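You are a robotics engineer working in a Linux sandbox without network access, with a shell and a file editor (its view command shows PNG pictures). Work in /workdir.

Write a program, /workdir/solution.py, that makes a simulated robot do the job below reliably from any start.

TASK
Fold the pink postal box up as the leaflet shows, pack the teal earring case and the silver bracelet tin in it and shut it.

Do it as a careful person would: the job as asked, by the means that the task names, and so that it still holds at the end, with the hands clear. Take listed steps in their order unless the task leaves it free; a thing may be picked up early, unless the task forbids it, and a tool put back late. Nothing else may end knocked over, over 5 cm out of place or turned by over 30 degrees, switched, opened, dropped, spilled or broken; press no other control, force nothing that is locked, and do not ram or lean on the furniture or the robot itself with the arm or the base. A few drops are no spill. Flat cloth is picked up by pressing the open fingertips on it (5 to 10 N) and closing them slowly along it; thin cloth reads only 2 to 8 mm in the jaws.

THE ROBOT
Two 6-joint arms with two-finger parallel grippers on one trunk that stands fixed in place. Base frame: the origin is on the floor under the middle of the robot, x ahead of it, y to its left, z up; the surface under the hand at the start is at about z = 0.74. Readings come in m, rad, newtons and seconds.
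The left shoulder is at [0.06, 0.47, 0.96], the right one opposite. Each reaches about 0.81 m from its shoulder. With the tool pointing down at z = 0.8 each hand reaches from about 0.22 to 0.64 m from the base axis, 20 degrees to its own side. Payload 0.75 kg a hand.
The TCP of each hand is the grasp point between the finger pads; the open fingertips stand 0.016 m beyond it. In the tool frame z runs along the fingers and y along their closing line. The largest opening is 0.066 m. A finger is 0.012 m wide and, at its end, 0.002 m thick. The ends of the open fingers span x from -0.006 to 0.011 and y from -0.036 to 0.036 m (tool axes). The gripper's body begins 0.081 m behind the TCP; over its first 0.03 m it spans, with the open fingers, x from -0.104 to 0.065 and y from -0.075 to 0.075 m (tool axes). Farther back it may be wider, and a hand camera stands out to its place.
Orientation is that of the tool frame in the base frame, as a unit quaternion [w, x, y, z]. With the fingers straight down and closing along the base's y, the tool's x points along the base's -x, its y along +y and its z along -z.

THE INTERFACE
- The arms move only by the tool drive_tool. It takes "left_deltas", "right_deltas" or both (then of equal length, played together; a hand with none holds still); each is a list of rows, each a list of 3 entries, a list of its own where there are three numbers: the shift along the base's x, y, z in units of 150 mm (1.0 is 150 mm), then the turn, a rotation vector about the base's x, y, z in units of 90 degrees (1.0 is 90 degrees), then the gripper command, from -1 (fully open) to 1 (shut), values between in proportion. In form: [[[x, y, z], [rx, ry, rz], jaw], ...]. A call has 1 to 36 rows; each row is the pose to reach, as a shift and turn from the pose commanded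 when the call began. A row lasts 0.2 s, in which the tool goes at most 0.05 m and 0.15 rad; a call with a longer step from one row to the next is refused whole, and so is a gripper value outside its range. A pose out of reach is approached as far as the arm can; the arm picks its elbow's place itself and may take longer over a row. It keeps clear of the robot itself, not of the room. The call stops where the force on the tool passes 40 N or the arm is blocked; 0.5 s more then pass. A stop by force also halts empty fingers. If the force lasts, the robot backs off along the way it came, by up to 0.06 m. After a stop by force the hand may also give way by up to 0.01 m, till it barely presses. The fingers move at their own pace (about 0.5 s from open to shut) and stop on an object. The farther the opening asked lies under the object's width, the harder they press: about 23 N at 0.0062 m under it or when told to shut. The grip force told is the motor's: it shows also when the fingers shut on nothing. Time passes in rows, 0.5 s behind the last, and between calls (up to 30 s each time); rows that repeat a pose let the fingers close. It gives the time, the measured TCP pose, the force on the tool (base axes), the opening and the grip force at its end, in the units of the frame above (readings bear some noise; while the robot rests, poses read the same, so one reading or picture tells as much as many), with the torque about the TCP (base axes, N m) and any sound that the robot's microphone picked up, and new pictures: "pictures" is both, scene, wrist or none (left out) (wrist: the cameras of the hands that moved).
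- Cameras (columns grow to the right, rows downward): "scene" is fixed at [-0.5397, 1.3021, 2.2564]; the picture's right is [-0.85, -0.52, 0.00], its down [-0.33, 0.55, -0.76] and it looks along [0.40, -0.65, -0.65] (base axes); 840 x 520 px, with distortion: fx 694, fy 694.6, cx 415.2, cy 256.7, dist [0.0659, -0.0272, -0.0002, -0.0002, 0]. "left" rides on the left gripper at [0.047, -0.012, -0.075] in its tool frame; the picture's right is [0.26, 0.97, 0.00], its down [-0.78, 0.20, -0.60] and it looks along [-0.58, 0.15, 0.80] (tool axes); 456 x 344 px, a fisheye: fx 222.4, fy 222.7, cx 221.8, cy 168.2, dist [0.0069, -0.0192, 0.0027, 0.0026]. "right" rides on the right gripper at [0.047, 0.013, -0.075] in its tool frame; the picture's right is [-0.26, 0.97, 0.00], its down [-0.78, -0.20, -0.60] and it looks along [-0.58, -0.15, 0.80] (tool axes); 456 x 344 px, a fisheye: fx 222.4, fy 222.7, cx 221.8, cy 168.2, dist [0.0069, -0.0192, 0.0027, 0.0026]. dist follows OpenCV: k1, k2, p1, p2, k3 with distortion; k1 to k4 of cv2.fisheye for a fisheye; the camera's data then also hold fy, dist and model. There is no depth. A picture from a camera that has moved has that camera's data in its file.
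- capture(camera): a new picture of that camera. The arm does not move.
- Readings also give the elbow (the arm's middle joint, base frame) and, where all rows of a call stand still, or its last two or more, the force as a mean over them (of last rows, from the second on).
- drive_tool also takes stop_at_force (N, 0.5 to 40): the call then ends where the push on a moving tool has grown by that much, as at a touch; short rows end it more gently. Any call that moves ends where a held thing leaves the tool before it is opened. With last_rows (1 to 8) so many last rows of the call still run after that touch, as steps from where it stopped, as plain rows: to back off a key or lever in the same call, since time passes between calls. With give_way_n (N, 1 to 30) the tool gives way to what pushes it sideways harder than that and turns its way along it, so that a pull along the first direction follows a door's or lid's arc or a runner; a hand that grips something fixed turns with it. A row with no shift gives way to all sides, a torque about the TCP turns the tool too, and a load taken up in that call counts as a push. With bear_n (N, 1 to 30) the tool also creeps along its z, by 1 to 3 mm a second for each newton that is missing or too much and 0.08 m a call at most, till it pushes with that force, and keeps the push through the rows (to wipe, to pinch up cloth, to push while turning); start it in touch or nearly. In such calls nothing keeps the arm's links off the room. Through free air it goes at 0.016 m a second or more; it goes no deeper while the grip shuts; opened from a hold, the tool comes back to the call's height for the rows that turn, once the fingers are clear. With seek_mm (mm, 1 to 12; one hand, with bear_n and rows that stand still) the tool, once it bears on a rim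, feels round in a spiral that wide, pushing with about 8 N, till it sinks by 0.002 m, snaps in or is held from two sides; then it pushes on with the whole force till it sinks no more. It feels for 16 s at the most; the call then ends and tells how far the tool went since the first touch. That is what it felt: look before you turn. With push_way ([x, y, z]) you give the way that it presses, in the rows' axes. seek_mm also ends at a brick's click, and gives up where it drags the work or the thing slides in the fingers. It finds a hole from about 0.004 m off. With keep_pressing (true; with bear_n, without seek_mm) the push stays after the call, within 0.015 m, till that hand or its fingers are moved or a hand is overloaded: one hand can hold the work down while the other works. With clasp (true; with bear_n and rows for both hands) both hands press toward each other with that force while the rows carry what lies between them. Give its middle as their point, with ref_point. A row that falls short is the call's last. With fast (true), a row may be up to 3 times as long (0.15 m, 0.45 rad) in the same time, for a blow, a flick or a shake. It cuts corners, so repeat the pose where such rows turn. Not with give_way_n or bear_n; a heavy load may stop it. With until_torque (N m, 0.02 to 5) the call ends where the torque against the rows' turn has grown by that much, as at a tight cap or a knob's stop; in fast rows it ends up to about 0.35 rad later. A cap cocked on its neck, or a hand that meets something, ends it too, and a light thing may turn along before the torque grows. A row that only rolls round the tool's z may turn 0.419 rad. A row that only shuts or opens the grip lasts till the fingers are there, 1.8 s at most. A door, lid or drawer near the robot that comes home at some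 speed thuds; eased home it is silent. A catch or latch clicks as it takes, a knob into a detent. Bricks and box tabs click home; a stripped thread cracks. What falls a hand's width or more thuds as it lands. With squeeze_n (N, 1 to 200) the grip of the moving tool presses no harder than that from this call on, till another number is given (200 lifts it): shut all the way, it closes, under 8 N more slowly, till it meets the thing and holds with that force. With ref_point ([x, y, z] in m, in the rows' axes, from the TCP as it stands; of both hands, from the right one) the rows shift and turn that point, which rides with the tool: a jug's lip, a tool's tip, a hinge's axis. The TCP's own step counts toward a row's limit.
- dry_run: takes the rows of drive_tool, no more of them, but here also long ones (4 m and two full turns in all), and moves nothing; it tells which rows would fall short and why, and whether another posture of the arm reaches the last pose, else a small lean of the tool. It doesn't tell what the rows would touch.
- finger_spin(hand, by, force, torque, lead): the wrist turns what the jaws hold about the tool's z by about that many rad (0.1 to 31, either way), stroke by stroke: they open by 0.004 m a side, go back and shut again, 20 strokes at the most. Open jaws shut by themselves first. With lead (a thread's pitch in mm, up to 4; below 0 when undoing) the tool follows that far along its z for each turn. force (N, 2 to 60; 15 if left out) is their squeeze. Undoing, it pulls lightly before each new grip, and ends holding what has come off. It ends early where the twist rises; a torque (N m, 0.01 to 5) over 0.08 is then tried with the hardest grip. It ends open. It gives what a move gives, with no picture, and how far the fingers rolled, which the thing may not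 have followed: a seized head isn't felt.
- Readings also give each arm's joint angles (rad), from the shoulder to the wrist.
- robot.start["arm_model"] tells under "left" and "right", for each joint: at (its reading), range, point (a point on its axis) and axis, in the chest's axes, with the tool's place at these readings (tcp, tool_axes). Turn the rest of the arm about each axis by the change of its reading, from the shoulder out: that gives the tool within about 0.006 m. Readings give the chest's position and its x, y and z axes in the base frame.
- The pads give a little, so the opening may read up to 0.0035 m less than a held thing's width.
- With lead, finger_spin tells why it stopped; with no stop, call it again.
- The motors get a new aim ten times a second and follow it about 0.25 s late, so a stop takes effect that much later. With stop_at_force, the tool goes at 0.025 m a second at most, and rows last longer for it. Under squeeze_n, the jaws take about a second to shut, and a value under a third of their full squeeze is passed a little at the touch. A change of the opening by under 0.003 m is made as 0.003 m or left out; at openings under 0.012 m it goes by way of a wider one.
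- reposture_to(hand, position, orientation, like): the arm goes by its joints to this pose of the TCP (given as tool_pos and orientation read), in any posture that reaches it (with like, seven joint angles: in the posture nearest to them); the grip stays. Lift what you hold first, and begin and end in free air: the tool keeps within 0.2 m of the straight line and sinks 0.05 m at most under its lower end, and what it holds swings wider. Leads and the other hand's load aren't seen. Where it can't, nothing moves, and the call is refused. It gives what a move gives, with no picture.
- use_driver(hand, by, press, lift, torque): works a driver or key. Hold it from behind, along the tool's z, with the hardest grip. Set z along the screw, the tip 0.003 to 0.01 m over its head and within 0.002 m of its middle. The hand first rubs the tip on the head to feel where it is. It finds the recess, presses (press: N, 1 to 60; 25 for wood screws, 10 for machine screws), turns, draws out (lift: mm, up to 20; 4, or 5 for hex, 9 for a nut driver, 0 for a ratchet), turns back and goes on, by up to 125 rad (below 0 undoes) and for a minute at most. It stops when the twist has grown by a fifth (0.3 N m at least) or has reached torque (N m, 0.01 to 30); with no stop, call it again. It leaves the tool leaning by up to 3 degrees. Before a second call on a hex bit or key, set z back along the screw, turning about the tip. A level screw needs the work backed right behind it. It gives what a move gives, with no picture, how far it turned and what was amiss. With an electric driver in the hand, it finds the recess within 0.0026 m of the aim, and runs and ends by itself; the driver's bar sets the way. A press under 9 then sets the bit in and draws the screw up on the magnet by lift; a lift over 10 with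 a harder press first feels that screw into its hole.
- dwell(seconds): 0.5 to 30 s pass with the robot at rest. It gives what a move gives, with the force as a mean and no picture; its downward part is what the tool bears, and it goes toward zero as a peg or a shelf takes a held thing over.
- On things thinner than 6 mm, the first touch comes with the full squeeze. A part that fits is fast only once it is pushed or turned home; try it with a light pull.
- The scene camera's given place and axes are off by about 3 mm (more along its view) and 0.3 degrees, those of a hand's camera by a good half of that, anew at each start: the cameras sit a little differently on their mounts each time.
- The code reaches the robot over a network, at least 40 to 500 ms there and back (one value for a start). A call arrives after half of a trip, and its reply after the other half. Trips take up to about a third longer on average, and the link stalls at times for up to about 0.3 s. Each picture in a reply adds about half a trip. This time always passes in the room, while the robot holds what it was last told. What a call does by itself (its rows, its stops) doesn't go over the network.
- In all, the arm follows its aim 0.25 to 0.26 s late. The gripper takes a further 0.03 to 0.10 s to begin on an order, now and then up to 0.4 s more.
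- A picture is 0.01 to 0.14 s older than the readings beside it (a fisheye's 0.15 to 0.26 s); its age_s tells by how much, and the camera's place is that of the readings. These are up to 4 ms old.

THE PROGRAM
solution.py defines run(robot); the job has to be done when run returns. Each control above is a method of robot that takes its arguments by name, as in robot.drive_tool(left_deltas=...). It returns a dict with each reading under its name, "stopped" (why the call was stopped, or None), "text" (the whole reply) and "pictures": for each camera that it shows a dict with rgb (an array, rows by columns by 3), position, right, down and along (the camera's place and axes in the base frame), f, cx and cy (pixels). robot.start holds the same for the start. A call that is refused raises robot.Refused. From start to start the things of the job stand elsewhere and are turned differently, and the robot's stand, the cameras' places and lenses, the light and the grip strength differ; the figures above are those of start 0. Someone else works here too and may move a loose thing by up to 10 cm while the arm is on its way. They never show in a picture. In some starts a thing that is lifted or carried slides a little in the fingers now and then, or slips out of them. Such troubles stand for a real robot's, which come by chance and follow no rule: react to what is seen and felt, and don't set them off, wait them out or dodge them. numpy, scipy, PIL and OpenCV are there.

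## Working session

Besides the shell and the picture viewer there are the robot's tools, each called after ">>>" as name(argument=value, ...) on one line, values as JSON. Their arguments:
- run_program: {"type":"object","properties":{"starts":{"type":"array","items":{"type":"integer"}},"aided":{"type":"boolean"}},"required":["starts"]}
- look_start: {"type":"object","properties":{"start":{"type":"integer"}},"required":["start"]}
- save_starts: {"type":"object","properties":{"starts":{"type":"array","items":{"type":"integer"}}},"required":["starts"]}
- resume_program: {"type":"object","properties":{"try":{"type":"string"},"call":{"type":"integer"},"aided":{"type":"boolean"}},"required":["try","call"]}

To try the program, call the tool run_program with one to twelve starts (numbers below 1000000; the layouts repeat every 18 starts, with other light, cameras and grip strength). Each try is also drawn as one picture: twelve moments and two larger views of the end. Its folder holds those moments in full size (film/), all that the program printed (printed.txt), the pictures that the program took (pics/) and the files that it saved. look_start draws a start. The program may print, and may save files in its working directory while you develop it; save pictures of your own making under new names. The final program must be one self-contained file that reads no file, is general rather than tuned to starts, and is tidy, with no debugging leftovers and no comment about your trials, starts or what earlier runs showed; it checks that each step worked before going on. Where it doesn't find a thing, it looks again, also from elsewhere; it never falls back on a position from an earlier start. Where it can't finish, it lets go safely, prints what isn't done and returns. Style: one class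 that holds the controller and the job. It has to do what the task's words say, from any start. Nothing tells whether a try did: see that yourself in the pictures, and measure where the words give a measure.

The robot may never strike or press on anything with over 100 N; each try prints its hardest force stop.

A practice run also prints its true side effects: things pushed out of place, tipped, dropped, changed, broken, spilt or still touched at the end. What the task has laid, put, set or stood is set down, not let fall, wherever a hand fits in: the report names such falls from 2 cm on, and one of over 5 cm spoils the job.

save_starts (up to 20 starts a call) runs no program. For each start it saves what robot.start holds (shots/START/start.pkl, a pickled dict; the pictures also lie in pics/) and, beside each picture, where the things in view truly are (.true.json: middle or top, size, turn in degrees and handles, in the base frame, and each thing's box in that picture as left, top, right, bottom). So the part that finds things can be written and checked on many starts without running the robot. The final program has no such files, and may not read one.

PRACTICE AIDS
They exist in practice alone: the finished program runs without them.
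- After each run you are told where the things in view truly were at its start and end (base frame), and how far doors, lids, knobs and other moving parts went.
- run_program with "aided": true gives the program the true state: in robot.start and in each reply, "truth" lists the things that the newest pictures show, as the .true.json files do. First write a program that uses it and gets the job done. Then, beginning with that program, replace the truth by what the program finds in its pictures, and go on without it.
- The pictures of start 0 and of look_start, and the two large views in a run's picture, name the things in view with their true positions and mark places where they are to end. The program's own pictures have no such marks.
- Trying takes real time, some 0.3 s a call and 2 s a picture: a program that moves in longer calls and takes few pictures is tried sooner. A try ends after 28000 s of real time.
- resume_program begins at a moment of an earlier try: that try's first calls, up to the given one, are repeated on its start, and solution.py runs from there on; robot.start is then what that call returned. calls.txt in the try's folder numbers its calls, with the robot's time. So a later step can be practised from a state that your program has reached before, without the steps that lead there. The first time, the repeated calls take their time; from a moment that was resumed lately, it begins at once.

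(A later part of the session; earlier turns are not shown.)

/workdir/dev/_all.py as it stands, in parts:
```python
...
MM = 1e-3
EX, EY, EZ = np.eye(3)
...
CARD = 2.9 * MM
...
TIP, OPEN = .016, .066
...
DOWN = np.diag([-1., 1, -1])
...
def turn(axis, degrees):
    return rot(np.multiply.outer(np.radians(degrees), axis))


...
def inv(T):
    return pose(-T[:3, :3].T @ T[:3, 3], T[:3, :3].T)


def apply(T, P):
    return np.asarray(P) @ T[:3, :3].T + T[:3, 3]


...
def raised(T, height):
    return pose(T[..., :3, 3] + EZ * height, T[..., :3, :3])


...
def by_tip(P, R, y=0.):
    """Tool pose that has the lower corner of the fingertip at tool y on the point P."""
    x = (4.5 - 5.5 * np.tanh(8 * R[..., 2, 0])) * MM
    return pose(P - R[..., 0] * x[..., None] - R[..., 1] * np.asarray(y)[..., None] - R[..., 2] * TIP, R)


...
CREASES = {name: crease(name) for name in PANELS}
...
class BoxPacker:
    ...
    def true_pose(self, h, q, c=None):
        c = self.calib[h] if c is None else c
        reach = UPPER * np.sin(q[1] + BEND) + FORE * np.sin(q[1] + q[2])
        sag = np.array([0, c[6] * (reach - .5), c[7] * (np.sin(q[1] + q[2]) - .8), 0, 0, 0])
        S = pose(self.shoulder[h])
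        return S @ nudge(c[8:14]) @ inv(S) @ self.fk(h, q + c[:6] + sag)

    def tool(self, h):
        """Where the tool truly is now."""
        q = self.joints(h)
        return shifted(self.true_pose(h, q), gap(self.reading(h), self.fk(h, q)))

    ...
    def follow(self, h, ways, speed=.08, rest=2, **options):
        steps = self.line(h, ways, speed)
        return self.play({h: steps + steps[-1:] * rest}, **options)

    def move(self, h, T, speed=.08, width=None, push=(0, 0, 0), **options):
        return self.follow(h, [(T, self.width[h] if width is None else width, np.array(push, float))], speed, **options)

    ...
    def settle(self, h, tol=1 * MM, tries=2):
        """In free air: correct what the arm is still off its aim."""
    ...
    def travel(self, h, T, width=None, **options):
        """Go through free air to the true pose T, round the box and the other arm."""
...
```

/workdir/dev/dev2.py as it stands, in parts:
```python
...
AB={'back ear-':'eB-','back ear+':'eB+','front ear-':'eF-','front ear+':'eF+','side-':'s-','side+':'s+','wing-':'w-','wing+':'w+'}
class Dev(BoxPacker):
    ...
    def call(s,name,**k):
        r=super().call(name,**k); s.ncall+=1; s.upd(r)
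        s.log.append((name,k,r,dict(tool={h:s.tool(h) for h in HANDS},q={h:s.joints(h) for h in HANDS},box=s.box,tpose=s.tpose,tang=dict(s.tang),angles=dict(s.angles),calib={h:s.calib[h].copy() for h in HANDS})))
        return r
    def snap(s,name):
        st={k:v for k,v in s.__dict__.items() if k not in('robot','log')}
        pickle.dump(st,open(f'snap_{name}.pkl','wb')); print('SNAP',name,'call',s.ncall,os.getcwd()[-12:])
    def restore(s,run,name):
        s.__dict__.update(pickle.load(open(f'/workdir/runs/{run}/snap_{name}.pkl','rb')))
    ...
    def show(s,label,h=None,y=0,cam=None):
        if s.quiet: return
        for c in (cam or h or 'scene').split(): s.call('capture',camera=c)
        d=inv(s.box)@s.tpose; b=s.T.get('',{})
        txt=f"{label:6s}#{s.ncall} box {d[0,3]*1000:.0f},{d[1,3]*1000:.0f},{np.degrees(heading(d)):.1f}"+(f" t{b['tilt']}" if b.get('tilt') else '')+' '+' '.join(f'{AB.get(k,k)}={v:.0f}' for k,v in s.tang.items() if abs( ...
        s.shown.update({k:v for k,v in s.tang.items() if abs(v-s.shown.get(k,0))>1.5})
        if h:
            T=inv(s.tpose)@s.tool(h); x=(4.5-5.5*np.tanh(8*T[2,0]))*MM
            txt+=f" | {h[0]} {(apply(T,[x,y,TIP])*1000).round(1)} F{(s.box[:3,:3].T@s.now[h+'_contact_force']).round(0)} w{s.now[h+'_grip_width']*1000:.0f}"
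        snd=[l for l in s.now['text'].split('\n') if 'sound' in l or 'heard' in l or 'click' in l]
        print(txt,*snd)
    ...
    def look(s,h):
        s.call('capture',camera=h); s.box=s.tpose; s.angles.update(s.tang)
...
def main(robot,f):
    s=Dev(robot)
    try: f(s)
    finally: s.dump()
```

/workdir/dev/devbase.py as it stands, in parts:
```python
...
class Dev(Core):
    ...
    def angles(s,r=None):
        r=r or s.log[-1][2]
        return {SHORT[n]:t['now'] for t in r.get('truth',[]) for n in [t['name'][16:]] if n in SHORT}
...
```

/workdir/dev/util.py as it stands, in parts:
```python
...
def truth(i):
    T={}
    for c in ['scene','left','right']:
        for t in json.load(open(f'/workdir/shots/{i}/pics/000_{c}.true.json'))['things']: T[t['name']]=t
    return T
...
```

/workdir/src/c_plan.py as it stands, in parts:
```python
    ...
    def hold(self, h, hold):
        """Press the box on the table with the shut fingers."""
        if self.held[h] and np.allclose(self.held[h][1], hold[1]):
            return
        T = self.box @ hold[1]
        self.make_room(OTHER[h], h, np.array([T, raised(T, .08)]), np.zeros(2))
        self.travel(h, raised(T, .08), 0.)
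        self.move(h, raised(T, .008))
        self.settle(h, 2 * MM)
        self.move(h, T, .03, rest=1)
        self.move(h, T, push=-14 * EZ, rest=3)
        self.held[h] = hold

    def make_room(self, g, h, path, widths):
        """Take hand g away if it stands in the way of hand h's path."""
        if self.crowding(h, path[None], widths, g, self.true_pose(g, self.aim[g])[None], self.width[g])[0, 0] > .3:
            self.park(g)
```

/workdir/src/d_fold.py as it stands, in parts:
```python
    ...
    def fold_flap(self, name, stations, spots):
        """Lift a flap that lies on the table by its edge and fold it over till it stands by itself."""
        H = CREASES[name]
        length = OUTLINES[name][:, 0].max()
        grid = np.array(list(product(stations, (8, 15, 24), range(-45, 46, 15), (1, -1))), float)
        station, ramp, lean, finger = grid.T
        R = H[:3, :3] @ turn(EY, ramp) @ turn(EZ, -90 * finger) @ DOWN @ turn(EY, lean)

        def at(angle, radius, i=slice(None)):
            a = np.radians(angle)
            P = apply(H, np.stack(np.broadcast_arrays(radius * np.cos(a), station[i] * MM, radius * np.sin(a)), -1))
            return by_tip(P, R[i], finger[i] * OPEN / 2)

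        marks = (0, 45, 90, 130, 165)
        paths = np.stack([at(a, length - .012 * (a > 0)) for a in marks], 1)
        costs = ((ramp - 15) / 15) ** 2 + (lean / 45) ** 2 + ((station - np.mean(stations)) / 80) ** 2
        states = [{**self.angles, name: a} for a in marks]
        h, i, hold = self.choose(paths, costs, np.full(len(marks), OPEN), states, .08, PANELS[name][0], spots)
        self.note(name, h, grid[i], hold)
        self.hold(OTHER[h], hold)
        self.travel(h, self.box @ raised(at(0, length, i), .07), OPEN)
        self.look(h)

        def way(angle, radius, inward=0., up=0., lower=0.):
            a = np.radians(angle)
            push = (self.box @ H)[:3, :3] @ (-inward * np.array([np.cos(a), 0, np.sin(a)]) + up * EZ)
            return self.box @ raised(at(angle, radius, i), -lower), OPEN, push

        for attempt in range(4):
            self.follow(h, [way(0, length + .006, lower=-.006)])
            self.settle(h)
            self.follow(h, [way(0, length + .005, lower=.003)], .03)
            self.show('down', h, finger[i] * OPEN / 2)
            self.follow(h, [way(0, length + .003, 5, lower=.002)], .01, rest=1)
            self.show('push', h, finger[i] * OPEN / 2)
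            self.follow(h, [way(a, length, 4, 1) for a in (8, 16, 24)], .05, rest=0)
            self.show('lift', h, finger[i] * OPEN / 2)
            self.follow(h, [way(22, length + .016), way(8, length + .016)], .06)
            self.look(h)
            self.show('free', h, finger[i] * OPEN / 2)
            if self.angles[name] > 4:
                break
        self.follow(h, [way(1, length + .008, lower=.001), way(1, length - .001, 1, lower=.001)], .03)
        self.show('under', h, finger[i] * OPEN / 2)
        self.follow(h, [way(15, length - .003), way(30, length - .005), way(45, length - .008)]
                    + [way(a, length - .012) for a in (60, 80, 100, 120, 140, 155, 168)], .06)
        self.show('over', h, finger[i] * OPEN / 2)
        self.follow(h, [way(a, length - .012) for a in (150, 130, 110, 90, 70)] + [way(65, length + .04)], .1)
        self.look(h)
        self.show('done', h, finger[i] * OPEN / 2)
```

>>> resume_program(try="016_start3", call=17, aided=true)

```text
start 3: the program ran to its end; ended at 196 s after 112 calls; force stops 0; side effects: post box is still touched; picture: runs/017_start3/film.png
truly, at the start (base frame, m): pink postal box middle [0.387, 0.05, 0.741], turned 160.0 degrees; teal earring case middle [0.391, -0.354, 0.757], turned 170.0 degrees; pink postal box inside top [0.387, 0.048, 0.743], turned 160.0 degrees; silver bracelet tin middle [0.366, -0.441, 0.757], turned 164.0 degrees; pink postal box back wall middle [0.356, -0.035, 0.741], turned to -0.0 degrees (shut 90.0, open 0.0); grey order pad middle [0.378, -0.398, 0.744], turned 164.0 degrees; pink postal box right side middle [0.279, 0.09, 0.741], turned to -0.0 degrees (shut 90.0, open 0.0); pink postal box right back ear middle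 [0.248, 0.008, 0.741], turned to 0.0 degrees (shut 90.0, open 0.0); pink postal box front wall middle [0.419, 0.135, 0.741], turned to -0.0 degrees (shut 90.0, open 0.0); pink postal box left side middle [0.496, 0.01, 0.741], turned to -0.0 degrees (shut 90.0, open 0.0); pink postal box lid flap middle [0.298, -0.191, 0.741], turned to -0.0 degrees (shut 90.0, open 0.0); pink postal box lid middle [0.326, -0.115, 0.741], turned to -0.0 degrees (shut 90.0, open 0.0); pink postal box right front ear middle [0.309, 0.172, 0.741], turned to -0.0 degrees (shut 90.0, open 0.0); pink postal box left back ear middle [0.465, -0.072, 0.741], turned to 0.0 degrees (shut 90.0, open 0.0); pink postal box wall top middle [0.43, 0.165, 0.741], turned to -0.0 degrees (shut 90.0, open 0.0); pink postal box left lid wing middle [0.421, -0.154, 0.741], turned to 0.0 degrees (shut 90.0, open 0.0)
truly, at the end (base frame, m): pink postal box middle [0.398, 0.046, 0.741], turned 156.0 degrees; teal earring case middle [0.391, -0.354, 0.757], turned 170.0 degrees; pink postal box inside top [0.397, 0.044, 0.743], turned 156.0 degrees; silver bracelet tin middle [0.366, -0.441, 0.757], turned 164.0 degrees; pink postal box back wall middle [0.361, -0.037, 0.741], turned to 0.1 degrees (shut 90.0, open 0.0); pink postal box right side middle [0.293, 0.094, 0.742], turned to 0.0 degrees (shut 90.0, open 0.0); pink postal box right front ear middle [0.329, 0.173, 0.742], turned to 0.0 degrees (shut 90.0, open 0.0); pink postal box left back ear middle [0.467, -0.082, 0.742], turned to 0.2 degrees (shut 90.0, open 0.0); pink postal box left side middle [0.503, -0.002, 0.742], turned to 0.2 degrees (shut 90.0, open 0.0); pink postal box lid middle [0.325, -0.115, 0.742], turned to -0.1 degrees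 (shut 90.0, open 0.0); pink postal box right back ear middle [0.257, 0.014, 0.742], turned to 0.1 degrees (shut 90.0, open 0.0); pink postal box front wall middle [0.436, 0.128, 0.742], turned to 0.0 degrees (shut 90.0, open 0.0); pink postal box left lid wing middle [0.418, -0.16, 0.742], turned to 0.0 degrees (shut 90.0, open 0.0); pink postal box wall top middle [0.449, 0.158, 0.742], turned to -0.0 degrees (shut 90.0, open 0.0); pink postal box left front ear middle [0.54, 0.078, 0.742], turned to 0.1 degrees (shut 90.0, open 0.0); pink postal box inner wall middle [0.462, 0.187, 0.742], turned to -0.0 degrees (shut 90.0, open 0.0)
truly, parts that move: pink postal box back wall turns from 90 (shut) to 0 (open) degrees: -0 at the start, -0 to 0.1 on the way, 0.1 at the end; pink postal box right side turns from 90 (shut) to 0 (open) degrees: -0 at the start, -0 to 12.7 on the way, 0 at the end; pink postal box right back ear turns from 90 (shut) to 0 (open) degrees: 0 at the start, 0 to 0.1 on the way, 0.1 at the end; pink postal box front wall turns from 90 (shut) to 0 (open) degrees: -0 at the start, -0 to 0.2 on the way, 0 at the end; pink postal box left side turns from 90 (shut) to 0 (open) degrees: -0 at the start, -0 to 0.2 on the way, 0.2 at the end; pink postal box lid flap turns from 90 (shut) to 0 (open) degrees: -0 at the start, -0 to -0 on the way, -0 at the end; pink postal box lid turns from 90 (shut) to 0 (open) degrees: -0 at the start, -0.1 to -0 on the way, -0.1 at the end; pink postal box right front ear turns from 90 (shut) to 0 (open) degrees: -0 at the start, -0 to -0 on the way, 0 at the end
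SNAP held call 22 s/017_start3
12 0 1 5
push  #30 box -0,0,-0.3  | l [143.8 -29.3   0.2] F[10. -5.  5.] w66
lift  #32 box -0,0,-0.3  | l [135.1 -29.5  18. ] F[ 1. -1. -5.] w66
3 0 1 5
push  #40 box -0,0,-0.2  | l [144.1 -28.9  -0.3] F[12. -5.  4.] w66
lift  #42 box -0,0,-0.2 s+=12 | l [143.  -29.1  11.4] F[ 6.  1. -6.] w66
25 0 1 5
STOP None ["left hand out of reach, approached as far as the arm can: row 1 (row 1: the arm would meet the robot's body; short by 0.015 m and 0.017 rad)"]
STOP None ["left hand out of reach, approached as far as the arm can: row 1 (row 1: the arm would meet the robot's body; short by 0.004 m and 0.017 rad)"]
STOP None ['left hand out of reach, approached as far as the arm can: row 10 (row 10: joint 6 at its end (1 is at the shoulder); short by 0.003 m and 0.017 rad)']
push  #49 box 0,0,0.0  | l [144.7 -26.2  17.5] F[ 5. -3.  3.] w66
STOP None ['left hand out of reach, approached as far as the arm can: row 2 (row 2: joint 6 at its end (1 is at the shoulder); short by 0.006 m and 0.017 rad)']
lift  #51 box 0,0,0.0  | l [141.1 -25.7  15.5] F[ 5. -4.  3.] w66
STOP None ['left hand out of reach, approached as far as the arm can: row 2 (row 2: joint 6 at its end (1 is at the shoulder); short by 0.009 m and 0.017 rad)']
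12 15 1 5
push  #60 box -2,0,-0.8  | l [131.8 -27.6   5.1] F[ 4. -1.  2.] w66
lift  #62 box -2,0,-0.8  | l [128.3 -27.   21.4] F[ 1. -1. -5.] w66
12 -15 1 5
push  #71 box -0,-0,-0.2  | l [144.  -29.    1.3] F[11. -5.  2.] w66
lift  #73 box -1,-0,-0.3  | l [133.  -28.5  20.1] F[ 1. -1. -4.] w66
12 30 1 5
push  #82 box -0,0,-0.1  | l [144.2 -28.9   1.4] F[12. -3.  4.] w66
lift  #84 box -1,0,-0.3 s+=13 | l [142.7 -29.4  13.8] F[ 7. -1. -7.] w66
3 30 1 5
push  #93 box -0,-0,-0.3  | l [144.1 -29.    1.1] F[12. -2.  4.] w66
lift  #95 box -1,0,-0.4 s+=12 | l [142.7 -29.7  13.1] F[ 7. -0. -6.] w66
25 30 1 5
push  #104 box 0,0,-0.0  | l [143.7 -29.3   2.5] F[ 8. -2. -0.] w66
lift  #106 box -0,0,-0.1  | l [132.9 -29.1  21.3] F[ 1.  1. -4.] w66
12 30 1 9
push  #115 box -4,0,-1.2  | l [143.8 -30.9   2. ] F[12. -3.  3.] w66
lift  #117 box -6,0,-1.7 s+=12 | l [142.4 -30.9  12.7] F[ 9. -2. -6.] w66
12 0 1 2.5
push  #126 box 0,0,-0.0  | l [137.7 -28.2   4.3] F[ 5. -3.  3.] w66
lift  #128 box 0,0,-0.0  | l [133.4 -28.   20.4] F[ 0. -0. -5.] w66
```

```bash
cd /workdir; sed -i 's/f.{AB.get(k,k)}={v:.0f}. for k,v in s.tang.items() if abs(v)>.8 and (k in s.seen) and abs(v-s.shown.get(k,0))>1.5/f"{AB.get(k,k)}={v:.0f}" for k,v in s.tang.items() if abs(v-s.shown.get(k,0))>.8/; s/if abs(v-s.shown.get(k,0))>1.5})/if abs(v-s.shown.get(k,0))>.8})/' dev/dev2.py; python3 - <<'E'
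s=open('/workdir/dev/dev2.py').read()
s=s.replace('''f"{AB.get(k,k)}={v:.0f}"''',"""f'{AB.get(k,k)}={v:.0f}'""")
open('/workdir/dev/dev2.py','w').write(s)
E
cat > solution.py <<'E'
import sys; sys.path.insert(0,'/workdir/dev')
from dev2 import *
def job(s):
    s.restore('017_start3','held')
    H=CREASES['side+']; L=.058; h='left'
    for ramp,lean,finger,N in ((12,0,1,4),(4,0,1,4),(12,30,1,4)):
        R=H[:3,:3]@turn(EY,ramp)@turn(EZ,-90*finger)@DOWN@turn(EY,lean)
        def way(angle,radius,inward=0.,up=0.,lower=0.):
            a=np.radians(angle); push=(s.box@H)[:3,:3]@(-inward*np.array([np.cos(a),0,np.sin(a)])+up*EZ)
            return s.box@raised(by_tip(apply(H,[radius*np.cos(a),-.03,radius*np.sin(a)]),R,finger*OPEN/2),-lower),OPEN,push
        y=finger*OPEN/2; print(ramp,lean,finger,N)
        s.travel(h,raised(way(0,L+.006)[0],.03),OPEN); s.look(h)
        s.follow(h,[way(0,L+.006,lower=-.006)]); s.settle(h)
        s.follow(h,[way(0,L+.005,lower=.004)],.03); s.show('down',h,y)
        s.follow(h,[way(0,L+.003,N+1,lower=.003)],.01,rest=1); s.show('push',h,y)
        for z in np.arange(-2,7,1.2):
            s.follow(h,[way(0,L,N,lower=-z*MM)],.05,rest=1); s.show('%.1f'%z,h,y)
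        s.follow(h,[way(12,L+.012),way(30,L+.012)],.06)
        if s.tang['side+']>1:
            s.follow(h,[way(35,L-.01),way(0,L-.015,up=-3)],.06); s.follow(h,[way(30,L)],.06)
def run(robot): main(robot,job)
E
```

```text
(no output)
```

>>> resume_program(try="017_start3", call=22, aided=true)

```text
start 3: the program ran to its end; ended at 134 s after 77 calls; force stops 0; side effects: post box is still touched; picture: runs/018_start3/film.png
truly, at the start (base frame, m): pink postal box middle [0.387, 0.05, 0.741], turned 160.0 degrees; teal earring case middle [0.391, -0.354, 0.757], turned 170.0 degrees; pink postal box inside top [0.387, 0.048, 0.743], turned 160.0 degrees; silver bracelet tin middle [0.366, -0.441, 0.757], turned 164.0 degrees; pink postal box back wall middle [0.356, -0.035, 0.741], turned to -0.0 degrees (shut 90.0, open 0.0); grey order pad middle [0.378, -0.398, 0.744], turned 164.0 degrees; pink postal box right side middle [0.279, 0.09, 0.741], turned to -0.0 degrees (shut 90.0, open 0.0); pink postal box right back ear middle [0.248, 0.008, 0.741], turned to 0.0 degrees (shut 90.0, open 0.0); pink postal box front wall middle [0.419, 0.135, 0.741], turned to -0.0 degrees (shut 90.0, open 0.0); pink postal box left side middle [0.496, 0.01, 0.741], turned to -0.0 degrees (shut 90.0, open 0.0); pink postal box lid flap middle [0.298, -0.191, 0.741], turned to -0.0 degrees (shut 90.0, open 0.0); pink postal box lid middle [0.326, -0.115, 0.741], turned to -0.0 degrees (shut 90.0, open 0.0); pink postal box right front ear middle [0.309, 0.172, 0.741], turned to -0.0 degrees (shut 90.0, open 0.0); pink postal box left back ear middle [0.465, -0.072, 0.741], turned to 0.0 degrees (shut 90.0, open 0.0); pink postal box wall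 top middle [0.43, 0.165, 0.741], turned to -0.0 degrees (shut 90.0, open 0.0); pink postal box left lid wing middle [0.421, -0.154, 0.741], turned to 0.0 degrees (shut 90.0, open 0.0)
truly, at the end (base frame, m): pink postal box middle [0.39, 0.05, 0.741], turned 159.0 degrees; pink postal box inside top [0.389, 0.048, 0.743], turned 159.0 degrees; pink postal box back wall middle [0.357, -0.035, 0.741], turned to 0.1 degrees (shut 90.0, open 0.0); pink postal box right side middle [0.282, 0.091, 0.742], turned to 0.4 degrees (shut 90.0, open 0.0); pink postal box right front ear middle [0.314, 0.173, 0.742], turned to -0.0 degrees (shut 90.0, open 0.0); pink postal box left back ear middle [0.466, -0.074, 0.742], turned to 0.1 degrees (shut 90.0, open 0.0); pink postal box left side middle [0.498, 0.008, 0.742], turned to 0.1 degrees (shut 90.0, open 0.0); pink postal box lid middle [0.327, -0.115, 0.742], turned to -0.1 degrees (shut 90.0, open 0.0); pink postal box right back ear middle [0.251, 0.009, 0.742], turned to 0.1 degrees (shut 90.0, open 0.0); pink postal box front wall middle [0.423, 0.134, 0.742], turned to -0.0 degrees (shut 90.0, open 0.0); pink postal box wall top middle [0.434, 0.165, 0.742], turned to -0.0 degrees (shut 90.0, open 0.0); pink postal box left front ear middle [0.529, 0.09, 0.742], turned to -0.0 degrees (shut 90.0, open 0.0); pink postal box inner wall middle [0.446, 0.194, 0.742], turned to -0.0 degrees (shut 90.0, open 0.0); pink postal box right lid wing middle [0.23, -0.081, 0.742], turned to -0.0 degrees (shut 90.0, open 0.0); pink postal box lid flap middle [0.298, -0.19, 0.742], turned to 0.0 degrees (shut 90.0, open 0.0); leaflet middle [0.683, -0.132, 0.873], turned -91.0 degrees
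truly, parts that move: pink postal box back wall turns from 90 (shut) to 0 (open) degrees: -0 at the start, -0 to 0.1 on the way, 0.1 at the end; pink postal box right side turns from 90 (shut) to 0 (open) degrees: -0 at the start, -0 to 8 on the way, 0.4 at the end; pink postal box right back ear turns from 90 (shut) to 0 (open) degrees: 0 at the start, 0 to 0.1 on the way, 0.1 at the end; pink postal box front wall turns from 90 (shut) to 0 (open) degrees: -0 at the start, -0 to -0 on the way, -0 at the end; pink postal box left side turns from 90 (shut) to 0 (open) degrees: -0 at the start, -0 to 0.1 on the way, 0.1 at the end; pink postal box lid flap turns from 90 (shut) to 0 (open) degrees: -0 at the start, -0 to -0 on the way, 0 at the end; pink postal box lid turns from 90 (shut) to 0 (open) degrees: -0 at the start, -0.1 to -0 on the way, -0.1 at the end; pink postal box right front ear turns from 90 (shut) to 0 (open) degrees: -0 at the start, -0 to -0 on the way, -0 at the end
12 0 1 4
down  #29 box -0,0,-0.0  | l [150.9 -28.5  -0.5] F[ 3. -2.  7.] w66
push  #31 box -0,0,-0.2  | l [143.8 -28.4   0.3] F[ 7. -1.  6.] w66
-2.0  #33 box -1,0,-0.3  | l [143.9 -28.4   0. ] F[10. -4.  3.] w66
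-0.8  #35 box -1,0,-0.3  | l [144.  -28.2   0.9] F[ 4.  0. -6.] w66
0.4   #37 box -1,0,-0.4 s+=2 | l [143.6 -28.1   2.2] F[ 3.  1. -5.] w66
1.6   #39 box -1,0,-0.4 s+=3 | l [143.6 -28.1   3.4] F[ 3.  2. -6.] w66
2.8   #41 box -1,0,-0.4 s+=5 | l [143.6 -28.    5.3] F[ 2.  1. -7.] w66
4.0   #43 box -1,0,-0.4  | l [143.6 -28.1   5.7] F[ 2.  2. -6.] w66
5.2   #45 box -1,0,-0.4 s+=6 | l [143.5 -28.    6.6] F[ 2.  1. -7.] w66
6.4   #47 box -1,0,-0.4 s+=0 | l [139.7 -28.9  11.1] F[ 1.  1. -5.] w66
4 0 1 4
down  #55 box -0,0,-0.0  | l [148.1 -29.6  -0.9] F[ 0. -1.  2.] w66
push  #57 box -0,0,-0.0  | l [144.1 -28.6  -0.2] F[10. -5.  3.] w66
-2.0  #59 box -0,0,-0.1  | l [144.2 -28.6  -0.2] F[11. -4.  3.] w66
-0.8  #61 box -0,0,-0.1 s+=2 | l [144.2 -28.5   1.7] F[ 5. -1. -5.] w66
0.4   #63 box -0,0,-0.1 s+=3 | l [144.1 -28.6   2.9] F[ 5. -0. -5.] w66
1.6   #65 box -0,0,-0.1  | l [144.1 -28.7   3.5] F[ 5.  0. -6.] w66
2.8   #67 box -0,0,-0.1 s+=5 | l [143.8 -28.6   4.5] F[ 4.  1. -6.] w66
4.0   #69 box -0,0,-0.2 s+=6 | l [143.9 -28.3   5.8] F[ 5.  0. -7.] w66
5.2   #71 box -0,0,-0.2  | l [143.8 -28.5   6.4] F[ 3.  1. -8.] w66
6.4   #73 box -0,0,-0.3 s+=8 | l [143.6 -28.1   7.9] F[ 2.  1. -6.] w66
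12 30 1 4
down  #80 box 0,0,0.0 s+=0 | l [151.2 -29.7   0.7] F[ 2. -3.  5.] w66
push  #82 box -0,-0,-0.0  | l [144.  -31.1   1.2] F[ 6. -2.  5.] w66
-2.0  #84 box -0,-0,-0.0  | l [144.1 -31.2   1.1] F[ 9. -2.  5.] w66
-0.8  #86 box -0,0,-0.0  | l [143.8 -31.3   1.3] F[-1.  0. -4.] w66
0.4   #88 box -0,-0,-0.1 s+=2 | l [144.  -31.2   3. ] F[ 1.  2. -4.] w66
1.6   #90 box -0,-0,-0.1  | l [144.1 -31.5   3.5] F[ 2.  0. -7.] w66
2.8   #92 box -1,-0,-0.2 s+=4 | l [144.  -31.2   5.5] F[ 0.  2. -6.] w66
4.0   #94 box -1,-0,-0.2  | l [143.8 -30.9   6. ] F[-2.  3. -7.] w66
5.2   #96 box -1,-0,-0.2 s+=6 | l [144.  -31.3   7.1] F[-3.  3. -7.] w66
6.4   #98 box -1,-0,-0.2 s+=0 | l [141.8 -31.8  10.8] F[-3.  2. -5.] w66
```

```bash
cd /workdir
python3 - <<'E'
s=open('/workdir/src/d_fold.py').read()
s=s.replace("(8, 15, 24)","(7, 14)").replace("((ramp - 15) / 15) ** 2","((ramp - 7) / 12) ** 2")
a=s.index("        def way(angle"); 
s=s[:a]+'''        def way(angle, radius, inward=0., up=0., lower=0.):
            a = np.radians(angle)
            push = (self.box @ H)[:3, :3] @ (-inward * np.array([np.cos(a), 0, np.sin(a)]) + up * EZ)
            return self.box @ raised(at(angle, radius, i), level - lower), OPEN, push

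        for attempt in range(4):
            level = 0.
            level = self.touch_down(h, way(0, length + .006, lower=CARD / 2)[0])
            self.show('down', h, finger[i] * OPEN / 2)
            self.follow(h, [way(0, length + .003, 8, lower=.002)], .01, rest=1)
            self.show('push', h, finger[i] * OPEN / 2)
            self.follow(h, [way(a, length, 9, 1) for a in (8, 16, 24, 30)], .05, rest=0)
            self.show('lift', h, finger[i] * OPEN / 2)
            self.follow(h, [way(30, length + .016), way(15, length + .02)], .06)
            self.look(h)
            self.show('free', h, finger[i] * OPEN / 2)
            if self.angles[name] > 6:
                break
        self.follow(h, [way(2, length + .012), way(2, length - .003)], .04)
        self.show('under', h, finger[i] * OPEN / 2)
        self.follow(h, [way(15, length - .005), way(30, length - .008)]
                    + [way(a, length - .012) for a in (45, 60, 80, 100, 120, 140, 155, 168)], .06)
        self.show('over', h, finger[i] * OPEN / 2)
        self.follow(h, [way(a, length - .012) for a in (150, 130, 110, 90, 70)] + [way(65, length + .04)], .1)
        self.look(h)
        self.show('done', h, finger[i] * OPEN / 2)

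'''
open('/workdir/src/d_fold.py','w').write(s)
s=open('/workdir/src/c_plan.py').read()
s=s.replace("push=-14 * EZ","push=-22 * EZ")
s=s.replace('''    def make_room(''','''    def touch_down(self, h, T):
        """Feel for the surface that the tool should meet at T; gives how much higher it is."""
        self.move(h, raised(T, .008))
        self.settle(h)
        for depth in (.003, .006, .009):
            self.move(h, raised(T, -depth), .03)
            level = self.tool(h)[2, 3] - T[2, 3]
            if level > .002 - depth:
                break
        return level

    def make_room(''')
open('/workdir/src/c_plan.py','w').write(s)
E
cat > solution.py <<'E'
import sys; sys.path.insert(0,'/workdir/dev')
from dev2 import *
def job(s):
    s.restore('016_start3','cal')
    for m,k in (('+',1),('-',-1)):
        s.fold_flap('side'+m,(-40,-20,0,20,40),[(-k*x,y,0) for x in (5,30) for y in (-40,0,40)])
        s.snap('side'+m)
def run(robot): main(robot,job)
E
```

```text
(no output)
```

>>> resume_program(try="016_start3", call=17, aided=true)

```text
start 3: the program ran to its end; ended at 162 s after 85 calls; force stops 0; side effects: post box is still touched; picture: runs/019_start3/film.png
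truly, at the start (base frame, m): pink postal box middle [0.387, 0.05, 0.741], turned 160.0 degrees; teal earring case middle [0.391, -0.354, 0.757], turned 170.0 degrees; pink postal box inside top [0.387, 0.048, 0.743], turned 160.0 degrees; silver bracelet tin middle [0.366, -0.441, 0.757], turned 164.0 degrees; pink postal box back wall middle [0.356, -0.035, 0.741], turned to -0.0 degrees (shut 90.0, open 0.0); grey order pad middle [0.378, -0.398, 0.744], turned 164.0 degrees; pink postal box right side middle [0.279, 0.09, 0.741], turned to -0.0 degrees (shut 90.0, open 0.0); pink postal box right back ear middle [0.248, 0.008, 0.741], turned to 0.0 degrees (shut 90.0, open 0.0); pink postal box front wall middle [0.419, 0.135, 0.741], turned to -0.0 degrees (shut 90.0, open 0.0); pink postal box left side middle [0.496, 0.01, 0.741], turned to -0.0 degrees (shut 90.0, open 0.0); pink postal box lid flap middle [0.298, -0.191, 0.741], turned to -0.0 degrees (shut 90.0, open 0.0); pink postal box lid middle [0.326, -0.115, 0.741], turned to -0.0 degrees (shut 90.0, open 0.0); pink postal box right front ear middle [0.309, 0.172, 0.741], turned to -0.0 degrees (shut 90.0, open 0.0); pink postal box left back ear middle [0.465, -0.072, 0.741], turned to 0.0 degrees (shut 90.0, open 0.0); pink postal box wall top middle [0.43, 0.165, 0.741], turned to -0.0 degrees (shut 90.0, open 0.0); pink postal box left lid wing middle [0.421, -0.154, 0.741], turned to 0.0 degrees (shut 90.0, open 0.0)
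truly, at the end (base frame, m): pink postal box middle [0.381, 0.048, 0.741], turned 154.0 degrees; pink postal box inside top [0.381, 0.047, 0.743], turned 154.0 degrees; pink postal box front wall middle [0.422, 0.13, 0.742], turned to 0.1 degrees (shut 90.0, open 0.0); pink postal box right side middle [0.299, 0.089, 0.77], turned to 80.1 degrees (shut 90.0, open 0.0); pink postal box wall top middle [0.436, 0.159, 0.742], turned to -0.0 degrees (shut 90.0, open 0.0); pink postal box right front ear middle [0.325, 0.17, 0.768], turned to -27.6 degrees (shut 90.0, open 0.0); pink postal box inner wall middle [0.45, 0.187, 0.742], turned to -0.0 degrees (shut 90.0, open 0.0); pink postal box left side middle [0.485, -0.003, 0.745], turned to 7.1 degrees (shut 90.0, open 0.0); pink postal box left back ear middle [0.446, -0.081, 0.745], turned to 0.1 degrees (shut 90.0, open 0.0); pink postal box back wall middle [0.341, -0.033, 0.741], turned to 0.0 degrees (shut 90.0, open 0.0); pink postal box left front ear middle [0.524, 0.076, 0.745], turned to 0.0 degrees (shut 90.0, open 0.0); pink postal box right back ear middle [0.25, 0.019, 0.768], turned to -26.9 degrees (shut 90.0, open 0.0); pink postal box left lid wing middle [0.394, -0.158, 0.742], turned to 0.0 degrees (shut 90.0, open 0.0); pink postal box lid middle [0.303, -0.11, 0.742], turned to -0.0 degrees (shut 90.0, open 0.0); pink postal box right lid wing middle [0.21, -0.067, 0.742], turned to 0.0 degrees (shut 90.0, open 0.0); leaflet middle [0.683, -0.132, 0.873], turned -91.0 degrees
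truly, parts that move: pink postal box back wall turns from 90 (shut) to 0 (open) degrees: -0 at the start, -0 to 0.2 on the way, 0 at the end; pink postal box right side turns from 90 (shut) to 0 (open) degrees: -0 at the start, -0 to 152.8 on the way, 80.1 at the end; pink postal box right back ear turns from 90 (shut) to 0 (open) degrees: 0 at the start, -47.9 to 0.1 on the way, -26.9 at the end; pink postal box front wall turns from 90 (shut) to 0 (open) degrees: -0 at the start, -0 to 0.2 on the way, 0.1 at the end; pink postal box left side turns from 90 (shut) to 0 (open) degrees: -0 at the start, -0 to 26.3 on the way, 7.1 at the end; pink postal box lid flap turns from 90 (shut) to 0 (open) degrees: -0 at the start, -0 to -0 on the way, 0 at the end; pink postal box lid turns from 90 (shut) to 0 (open) degrees: -0 at the start, -0.2 to -0 on the way, -0 at the end; pink postal box right front ear turns from 90 (shut) to 0 (open) degrees: -0 at the start, -48 to -0 on the way, -27.6 at the end
PLAN side+ left [-40.   7.   0.   1.] cost 0.9 hold [-29.  40.] z[ 0.2 -0.5 -0.8]
down  #28 box -0,0,0.0  | l [151.  -40.1  -0.6] F[ 0. -1.  1.] w66
push  #30 box -0,0,-0.0  | l [143.8 -38.9   0.4] F[13. -5.  4.] w66
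lift  #32 box -1,0,-0.3  | l [125.3 -42.1  32.9] F[ 0. -0. -5.] w66
free  #35 box 0,0,-0.0  | l [163.7 -39.9  21.3] F[-1.  0. -1.] w66
down  #40 box -0,0,0.0  | l [149.1 -40.2  -0.9] F[-0. -0.  3.] w66
push  #42 box -0,0,0.0  | l [144.  -39.8  -0.3] F[15. -7.  7.] w66
lift  #44 box -2,0,-0.4 s+=5 | l [125.  -42.3  32.6] F[ 0. -1. -4.] w66
free  #47 box 0,0,-0.0  | l [162.1 -40.2  20.1] F[-1. -0. -1.] w66
down  #50 box 0,0,-0.0  | l [149.2 -39.1  -0.7] F[ 2. -2.  6.] w66
push  #52 box -0,0,-0.2  | l [143.3 -39.2  -0.8] F[15. -6.  6.] w66
lift  #54 box -0,0,-0.4 s+=35 | l [133.7 -39.   27.7] F[ 7. -0. -4.] w66
free  #57 box 0,0,0.0 s+=12 | l [161.4 -39.5  19.9] F[-0.  2. -1.] w66
under #59 box 0,0,-0.0  | l [142.8 -39.1   2. ] F[-1.  0. -2.] w66
over  #61 box -1,0,-0.2 s+=153 eB+=-48 eF+=-48 | l [ 47.4 -38.2  22.1] F[14. -7. 16.] w66
done  #64 box 0,0,0.0 s+=80 eB+=-27 eF+=-27 | l [127.8 -40.9  90.4] F[-3.  2.  0.] w66
SNAP side+ call 64 s/019_start3
PLAN side- right [-40.  14. -30.  -1.] cost 1.2 hold [ 28. -44.] z[-0.2  0.1 -1. ]
down  #76 box 0,0,-0.0  | r [-154.    38.1    2.8] F[-1.  0.  0.] w66
push  #78 box 1,0,-0.4  | r [-143.    37.5    2.7] F[-10.  -7.  -5.] w66
lift  #80 box 5,2,-2.6 s-=20 | r [-140.4   37.    21.5] F[-14. -10.  -6.] w66
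free  #83 box 0,0,0.0 s-=3 | r [-168.3   27.5   27.6] F[3. 5. 1.] w66
down  #88 box 0,0,0.0  | r [-154.2   37.9    2.8] F[-1. -2.  1.] w66
push  #90 box 0,-0,-0.2  | r [-142.5   39.1    3.2] F[-11.  -8.  -5.] w66
lift  #92 box 3,2,-2.1 s-=26 | r [-137.4   39.2   25.4] F[-12. -10.  -6.] w66
free  #95 box 0,0,-0.0 s-=7 | r [-168.9   30.8   26.9] F[1. 2. 0.] w66
under #97 box 0,0,-0.0  | r [-144.9   40.3    4.7] F[-0. -1. -2.] w66
over  #99 box 0,-0,-0.0  | r [-46.7  39.4  16.1] F[-0.  0. -1.] w66
done  #102 box 0,0,-0.0  | r [-130.4   41.2   93.7] F[ 2.  2. -1.] w66
SNAP side- call 102 s/019_start3
```

```bash
cd /workdir
cat > solution.py <<'E'
import sys; sys.path.insert(0,'/workdir/dev')
from dev2 import *
def job(s):
    s.restore('017_start3','held')
    s.move('right',s.true_pose('right',s.aim['right']),push=-22*EZ,rest=3)
    H=CREASES['side+']; L=.058; h='left'
    tests=[(7,0,9,3),(7,0,6,3),(7,0,12,3),(4,0,9,3),(14,0,9,3),(7,20,9,3),(7,-20,9,3),(7,40,9,3),(14,20,9,3),(7,20,6,3),(7,0,9,6),(7,20,9,6),(7,0,9,3)]
    for ramp,lean,N,D in tests:
        R=H[:3,:3]@turn(EY,ramp)@turn(EZ,-90)@DOWN@turn(EY,lean)
        def way(angle,radius,inward=0.,up=0.,lower=0.):
            a=np.radians(angle); push=(s.box@H)[:3,:3]@(-inward*np.array([np.cos(a),0,np.sin(a)])+up*EZ)
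            return s.box@raised(by_tip(apply(H,[radius*np.cos(a),-.03,radius*np.sin(a)]),R,OPEN/2),level-lower),OPEN,push
        y=OPEN/2; level=0
        def tip():
            T=inv(s.box)@s.tool(h); return (apply(T,[(4.5-5.5*np.tanh(8*T[2,0]))*MM,y,TIP])*1000).round(1)[[0,2]]
        s.travel(h,raised(way(0,L+.006)[0],.03),OPEN); s.look(h)
        level=s.touch_down(h,way(0,L+.005,lower=CARD/2)[0]); a=tip()
        s.follow(h,[way(0,L+.003,N,-D,lower=.0015)],.01,rest=1); b=tip(); F=(s.box[:3,:3].T@s.now[h+'_contact_force']).round()
        s.follow(h,[way(0,L,N,0,lower=.001)]+[way(a,L,N,1) for a in (8,16,24,32)],.05,rest=0); c=tip(); s.call('capture',camera=h); top=s.tang['side+']
        s.follow(h,[way(32,L+.016),way(30,L+.025)],.06); s.call('capture',camera=h)
        print((ramp,lean,N,D),a,b,F,c,'top',top,'rest',s.tang['side+'])
        if (ramp,lean,N,D) is tests[-1]: break
        if s.tang['side+']>.5:
            s.follow(h,[way(45,L+.01),way(45,L-.01),way(0,L-.015,up=-5)],.06); s.follow(h,[way(30,L)],.06)
    s.call('capture',camera=h); print(s.tang['side+'])
def run(robot): main(robot,job)
E
```

```text
(no output)
```

>>> resume_program(try="017_start3", call=22, aided=true)

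```text
start 3: the program ran to its end; ended at 293 s after 164 calls; force stops 0; side effects: post box is still touched; picture: runs/020_start3/film.png
truly, at the start (base frame, m): pink postal box middle [0.387, 0.05, 0.741], turned 160.0 degrees; teal earring case middle [0.391, -0.354, 0.757], turned 170.0 degrees; pink postal box inside top [0.387, 0.048, 0.743], turned 160.0 degrees; silver bracelet tin middle [0.366, -0.441, 0.757], turned 164.0 degrees; pink postal box back wall middle [0.356, -0.035, 0.741], turned to -0.0 degrees (shut 90.0, open 0.0); grey order pad middle [0.378, -0.398, 0.744], turned 164.0 degrees; pink postal box right side middle [0.279, 0.09, 0.741], turned to -0.0 degrees (shut 90.0, open 0.0); pink postal box right back ear middle [0.248, 0.008, 0.741], turned to 0.0 degrees (shut 90.0, open 0.0); pink postal box front wall middle [0.419, 0.135, 0.741], turned to -0.0 degrees (shut 90.0, open 0.0); pink postal box left side middle [0.496, 0.01, 0.741], turned to -0.0 degrees (shut 90.0, open 0.0); pink postal box lid flap middle [0.298, -0.191, 0.741], turned to -0.0 degrees (shut 90.0, open 0.0); pink postal box lid middle [0.326, -0.115, 0.741], turned to -0.0 degrees (shut 90.0, open 0.0); pink postal box right front ear middle [0.309, 0.172, 0.741], turned to -0.0 degrees (shut 90.0, open 0.0); pink postal box left back ear middle [0.465, -0.072, 0.741], turned to 0.0 degrees (shut 90.0, open 0.0); pink postal box wall top middle [0.43, 0.165, 0.741], turned to -0.0 degrees (shut 90.0, open 0.0); pink postal box left lid wing middle [0.421, -0.154, 0.741], turned to 0.0 degrees (shut 90.0, open 0.0)
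truly, at the end (base frame, m): pink postal box middle [0.397, 0.045, 0.741], turned 156.0 degrees; teal earring case middle [0.391, -0.354, 0.757], turned 170.0 degrees; pink postal box inside top [0.397, 0.043, 0.743], turned 156.0 degrees; pink postal box back wall middle [0.36, -0.038, 0.742], turned to 0.2 degrees (shut 90.0, open 0.0); pink postal box right side middle [0.292, 0.092, 0.746], turned to 9.0 degrees (shut 90.0, open 0.0); pink postal box right front ear middle [0.329, 0.172, 0.746], turned to 0.1 degrees (shut 90.0, open 0.0); pink postal box left back ear middle [0.467, -0.083, 0.742], turned to 0.2 degrees (shut 90.0, open 0.0); pink postal box left side middle [0.503, -0.003, 0.742], turned to 0.2 degrees (shut 90.0, open 0.0); pink postal box lid middle [0.325, -0.116, 0.742], turned to -0.3 degrees (shut 90.0, open 0.0); pink postal box front wall middle [0.435, 0.127, 0.742], turned to 0.4 degrees (shut 90.0, open 0.0); pink postal box right back ear middle [0.256, 0.012, 0.746], turned to 0.2 degrees (shut 90.0, open 0.0); pink postal box wall top middle [0.448, 0.157, 0.742], turned to -0.0 degrees (shut 90.0, open 0.0); pink postal box inner wall middle [0.461, 0.186, 0.742], turned to -0.0 degrees (shut 90.0, open 0.0); pink postal box left front ear middle [0.539, 0.077, 0.742], turned to -0.0 degrees (shut 90.0, open 0.0); pink postal box right lid wing middle [0.23, -0.076, 0.742], turned to -0.0 degrees (shut 90.0, open 0.0); pink postal box lid flap middle [0.292, -0.19, 0.742], turned to 0.0 degrees (shut 90.0, open 0.0)
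truly, parts that move: pink postal box back wall turns from 90 (shut) to 0 (open) degrees: -0 at the start, -0 to 0.3 on the way, 0.2 at the end; pink postal box right side turns from 90 (shut) to 0 (open) degrees: -0 at the start, -0 to 42.1 on the way, 9 at the end; pink postal box right back ear turns from 90 (shut) to 0 (open) degrees: 0 at the start, 0 to 0.2 on the way, 0.2 at the end; pink postal box front wall turns from 90 (shut) to 0 (open) degrees: -0 at the start, -0 to 0.4 on the way, 0.4 at the end; pink postal box left side turns from 90 (shut) to 0 (open) degrees: -0 at the start, -0 to 0.2 on the way, 0.2 at the end; pink postal box lid flap turns from 90 (shut) to 0 (open) degrees: -0 at the start, -0 to -0 on the way, 0 at the end; pink postal box lid turns from 90 (shut) to 0 (open) degrees: -0 at the start, -0.3 to -0 on the way, -0.3 at the end; pink postal box right front ear turns from 90 (shut) to 0 (open) degrees: -0 at the start, -0 to 0.1 on the way, 0.1 at the end
(7, 0, 9, 3) [148.6  -0.8] [143.3   0.7] [10. -3. -3.] [121.6  34.3] top 1.2 rest 1.2
(7, 0, 6, 3) [150.3  -0.6] [144.    1.4] [ 9. -3. -0.] [126.6  31.8] top 2.6 rest 2.6
(7, 0, 12, 3) [148.   -0.7] [141.9   0.7] [13. -4. -1.] [130.   28.5] top 32.4 rest 10.6
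(4, 0, 9, 3) [148.2  -1.1] [142.7  -0.3] [10. -3. -2.] [131.1  28.1] top 38.7 rest 14.3
(14, 0, 9, 3) [149.3  -0.4] [141.8   2. ] [ 8. -2. -2.] [130.3  30.1] top 38.3 rest 14.0
(7, 20, 9, 3) [149.3  -0.2] [142.3   0.8] [12. -1. -1.] [128.4  31.4] top 42.1 rest 16.7
(7, -20, 9, 3) [148.6  -1. ] [142.    1.6] [12. -3.  1.] [129.   29.7] top 41.1 rest 14.9
(7, 40, 9, 3) [148.8   0.3] [142.4   1.3] [ 8. -1. -3.] [130.4  29.5] top 39.9 rest 14.6
(14, 20, 9, 3) [150.3   0.3] [142.    2.8] [10. -1.  0.] [128.   32.1] top 41.7 rest 15.4
(7, 20, 6, 3) [149.   -0.2] [142.5   1.3] [ 6.  1. -3.] [131.2  30. ] top 39.1 rest 14.2
(7, 0, 9, 6) [148.7  -1.1] [142.    0.3] [ 9. -2. -0.] [129.9  29.4] top 40.3 rest 14.5
(7, 20, 9, 6) [149.2  -0.2] [142.1   1. ] [13. -1.  2.] [128.3  30.2] top 41.4 rest 15.2
(7, 0, 9, 3) [149.  -1.] [141.7   1. ] [10. -2.  1.] [129.9  28.5] top 38.9 rest 14.0
9.0
```

```bash
cd /workdir; cat > solution.py <<'E'
import sys; sys.path.insert(0,'/workdir/dev')
from dev2 import *
def job(s):
    s.restore('017_start3','held')
    s.move('right',s.true_pose('right',s.aim['right']),push=-22*EZ,rest=3)
    H=CREASES['side+']; L=.058; h='left'
    ramp,lean,N,D=7,0,9,2
    R=H[:3,:3]@turn(EY,ramp)@turn(EZ,-90)@DOWN@turn(EY,lean)
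    def way(angle,radius,inward=0.,up=0.,lower=0.):
        a=np.radians(angle); push=(s.box@H)[:3,:3]@(-inward*np.array([np.cos(a),0,np.sin(a)])+up*EZ)
        return s.box@raised(by_tip(apply(H,[radius*np.cos(a),-.04,radius*np.sin(a)]),R,OPEN/2),level-lower),OPEN,push
    y=OPEN/2; level=0
    s.travel(h,raised(way(0,L+.006)[0],.03),OPEN); s.look(h)
    level=s.touch_down(h,way(0,L+.005,lower=CARD/2)[0]); s.show('down',h,y)
    s.follow(h,[way(0,L+.002,N,-D,lower=CARD/2+.003)],.01,rest=1); s.show('push',h,y)
    s.follow(h,[way(0,L,N,0,lower=.001)]+[way(a,L,N,1) for a in (8,16,24,32)],.05,rest=0); s.show('lift',h,y)
    s.follow(h,[way(32,L+.016),way(15,L+.02)],.06); s.show('free',h,y)
    s.follow(h,[way(2,L+.012),way(2,L,4)]+[way(a,L,4) for a in (15,30)]+[way(45,L-.006)],.05); s.show('45',h,y)
    for top,wait in ((110,0),(110,0),(110,30),(125,0),(140,0),(155,0),(170,0),(180,0)):
        s.follow(h,[way(a,L-.012) for a in np.linspace(50,top,6)],.08); s.show(f'{top}',h,y)
        if wait: s.call('dwell',seconds=wait)
        s.follow(h,[way(a,L-.012) for a in np.linspace(top,45,6)],.1); s.show('back',h,y)
def run(robot): main(robot,job)
E
```

```text
(no output)
```

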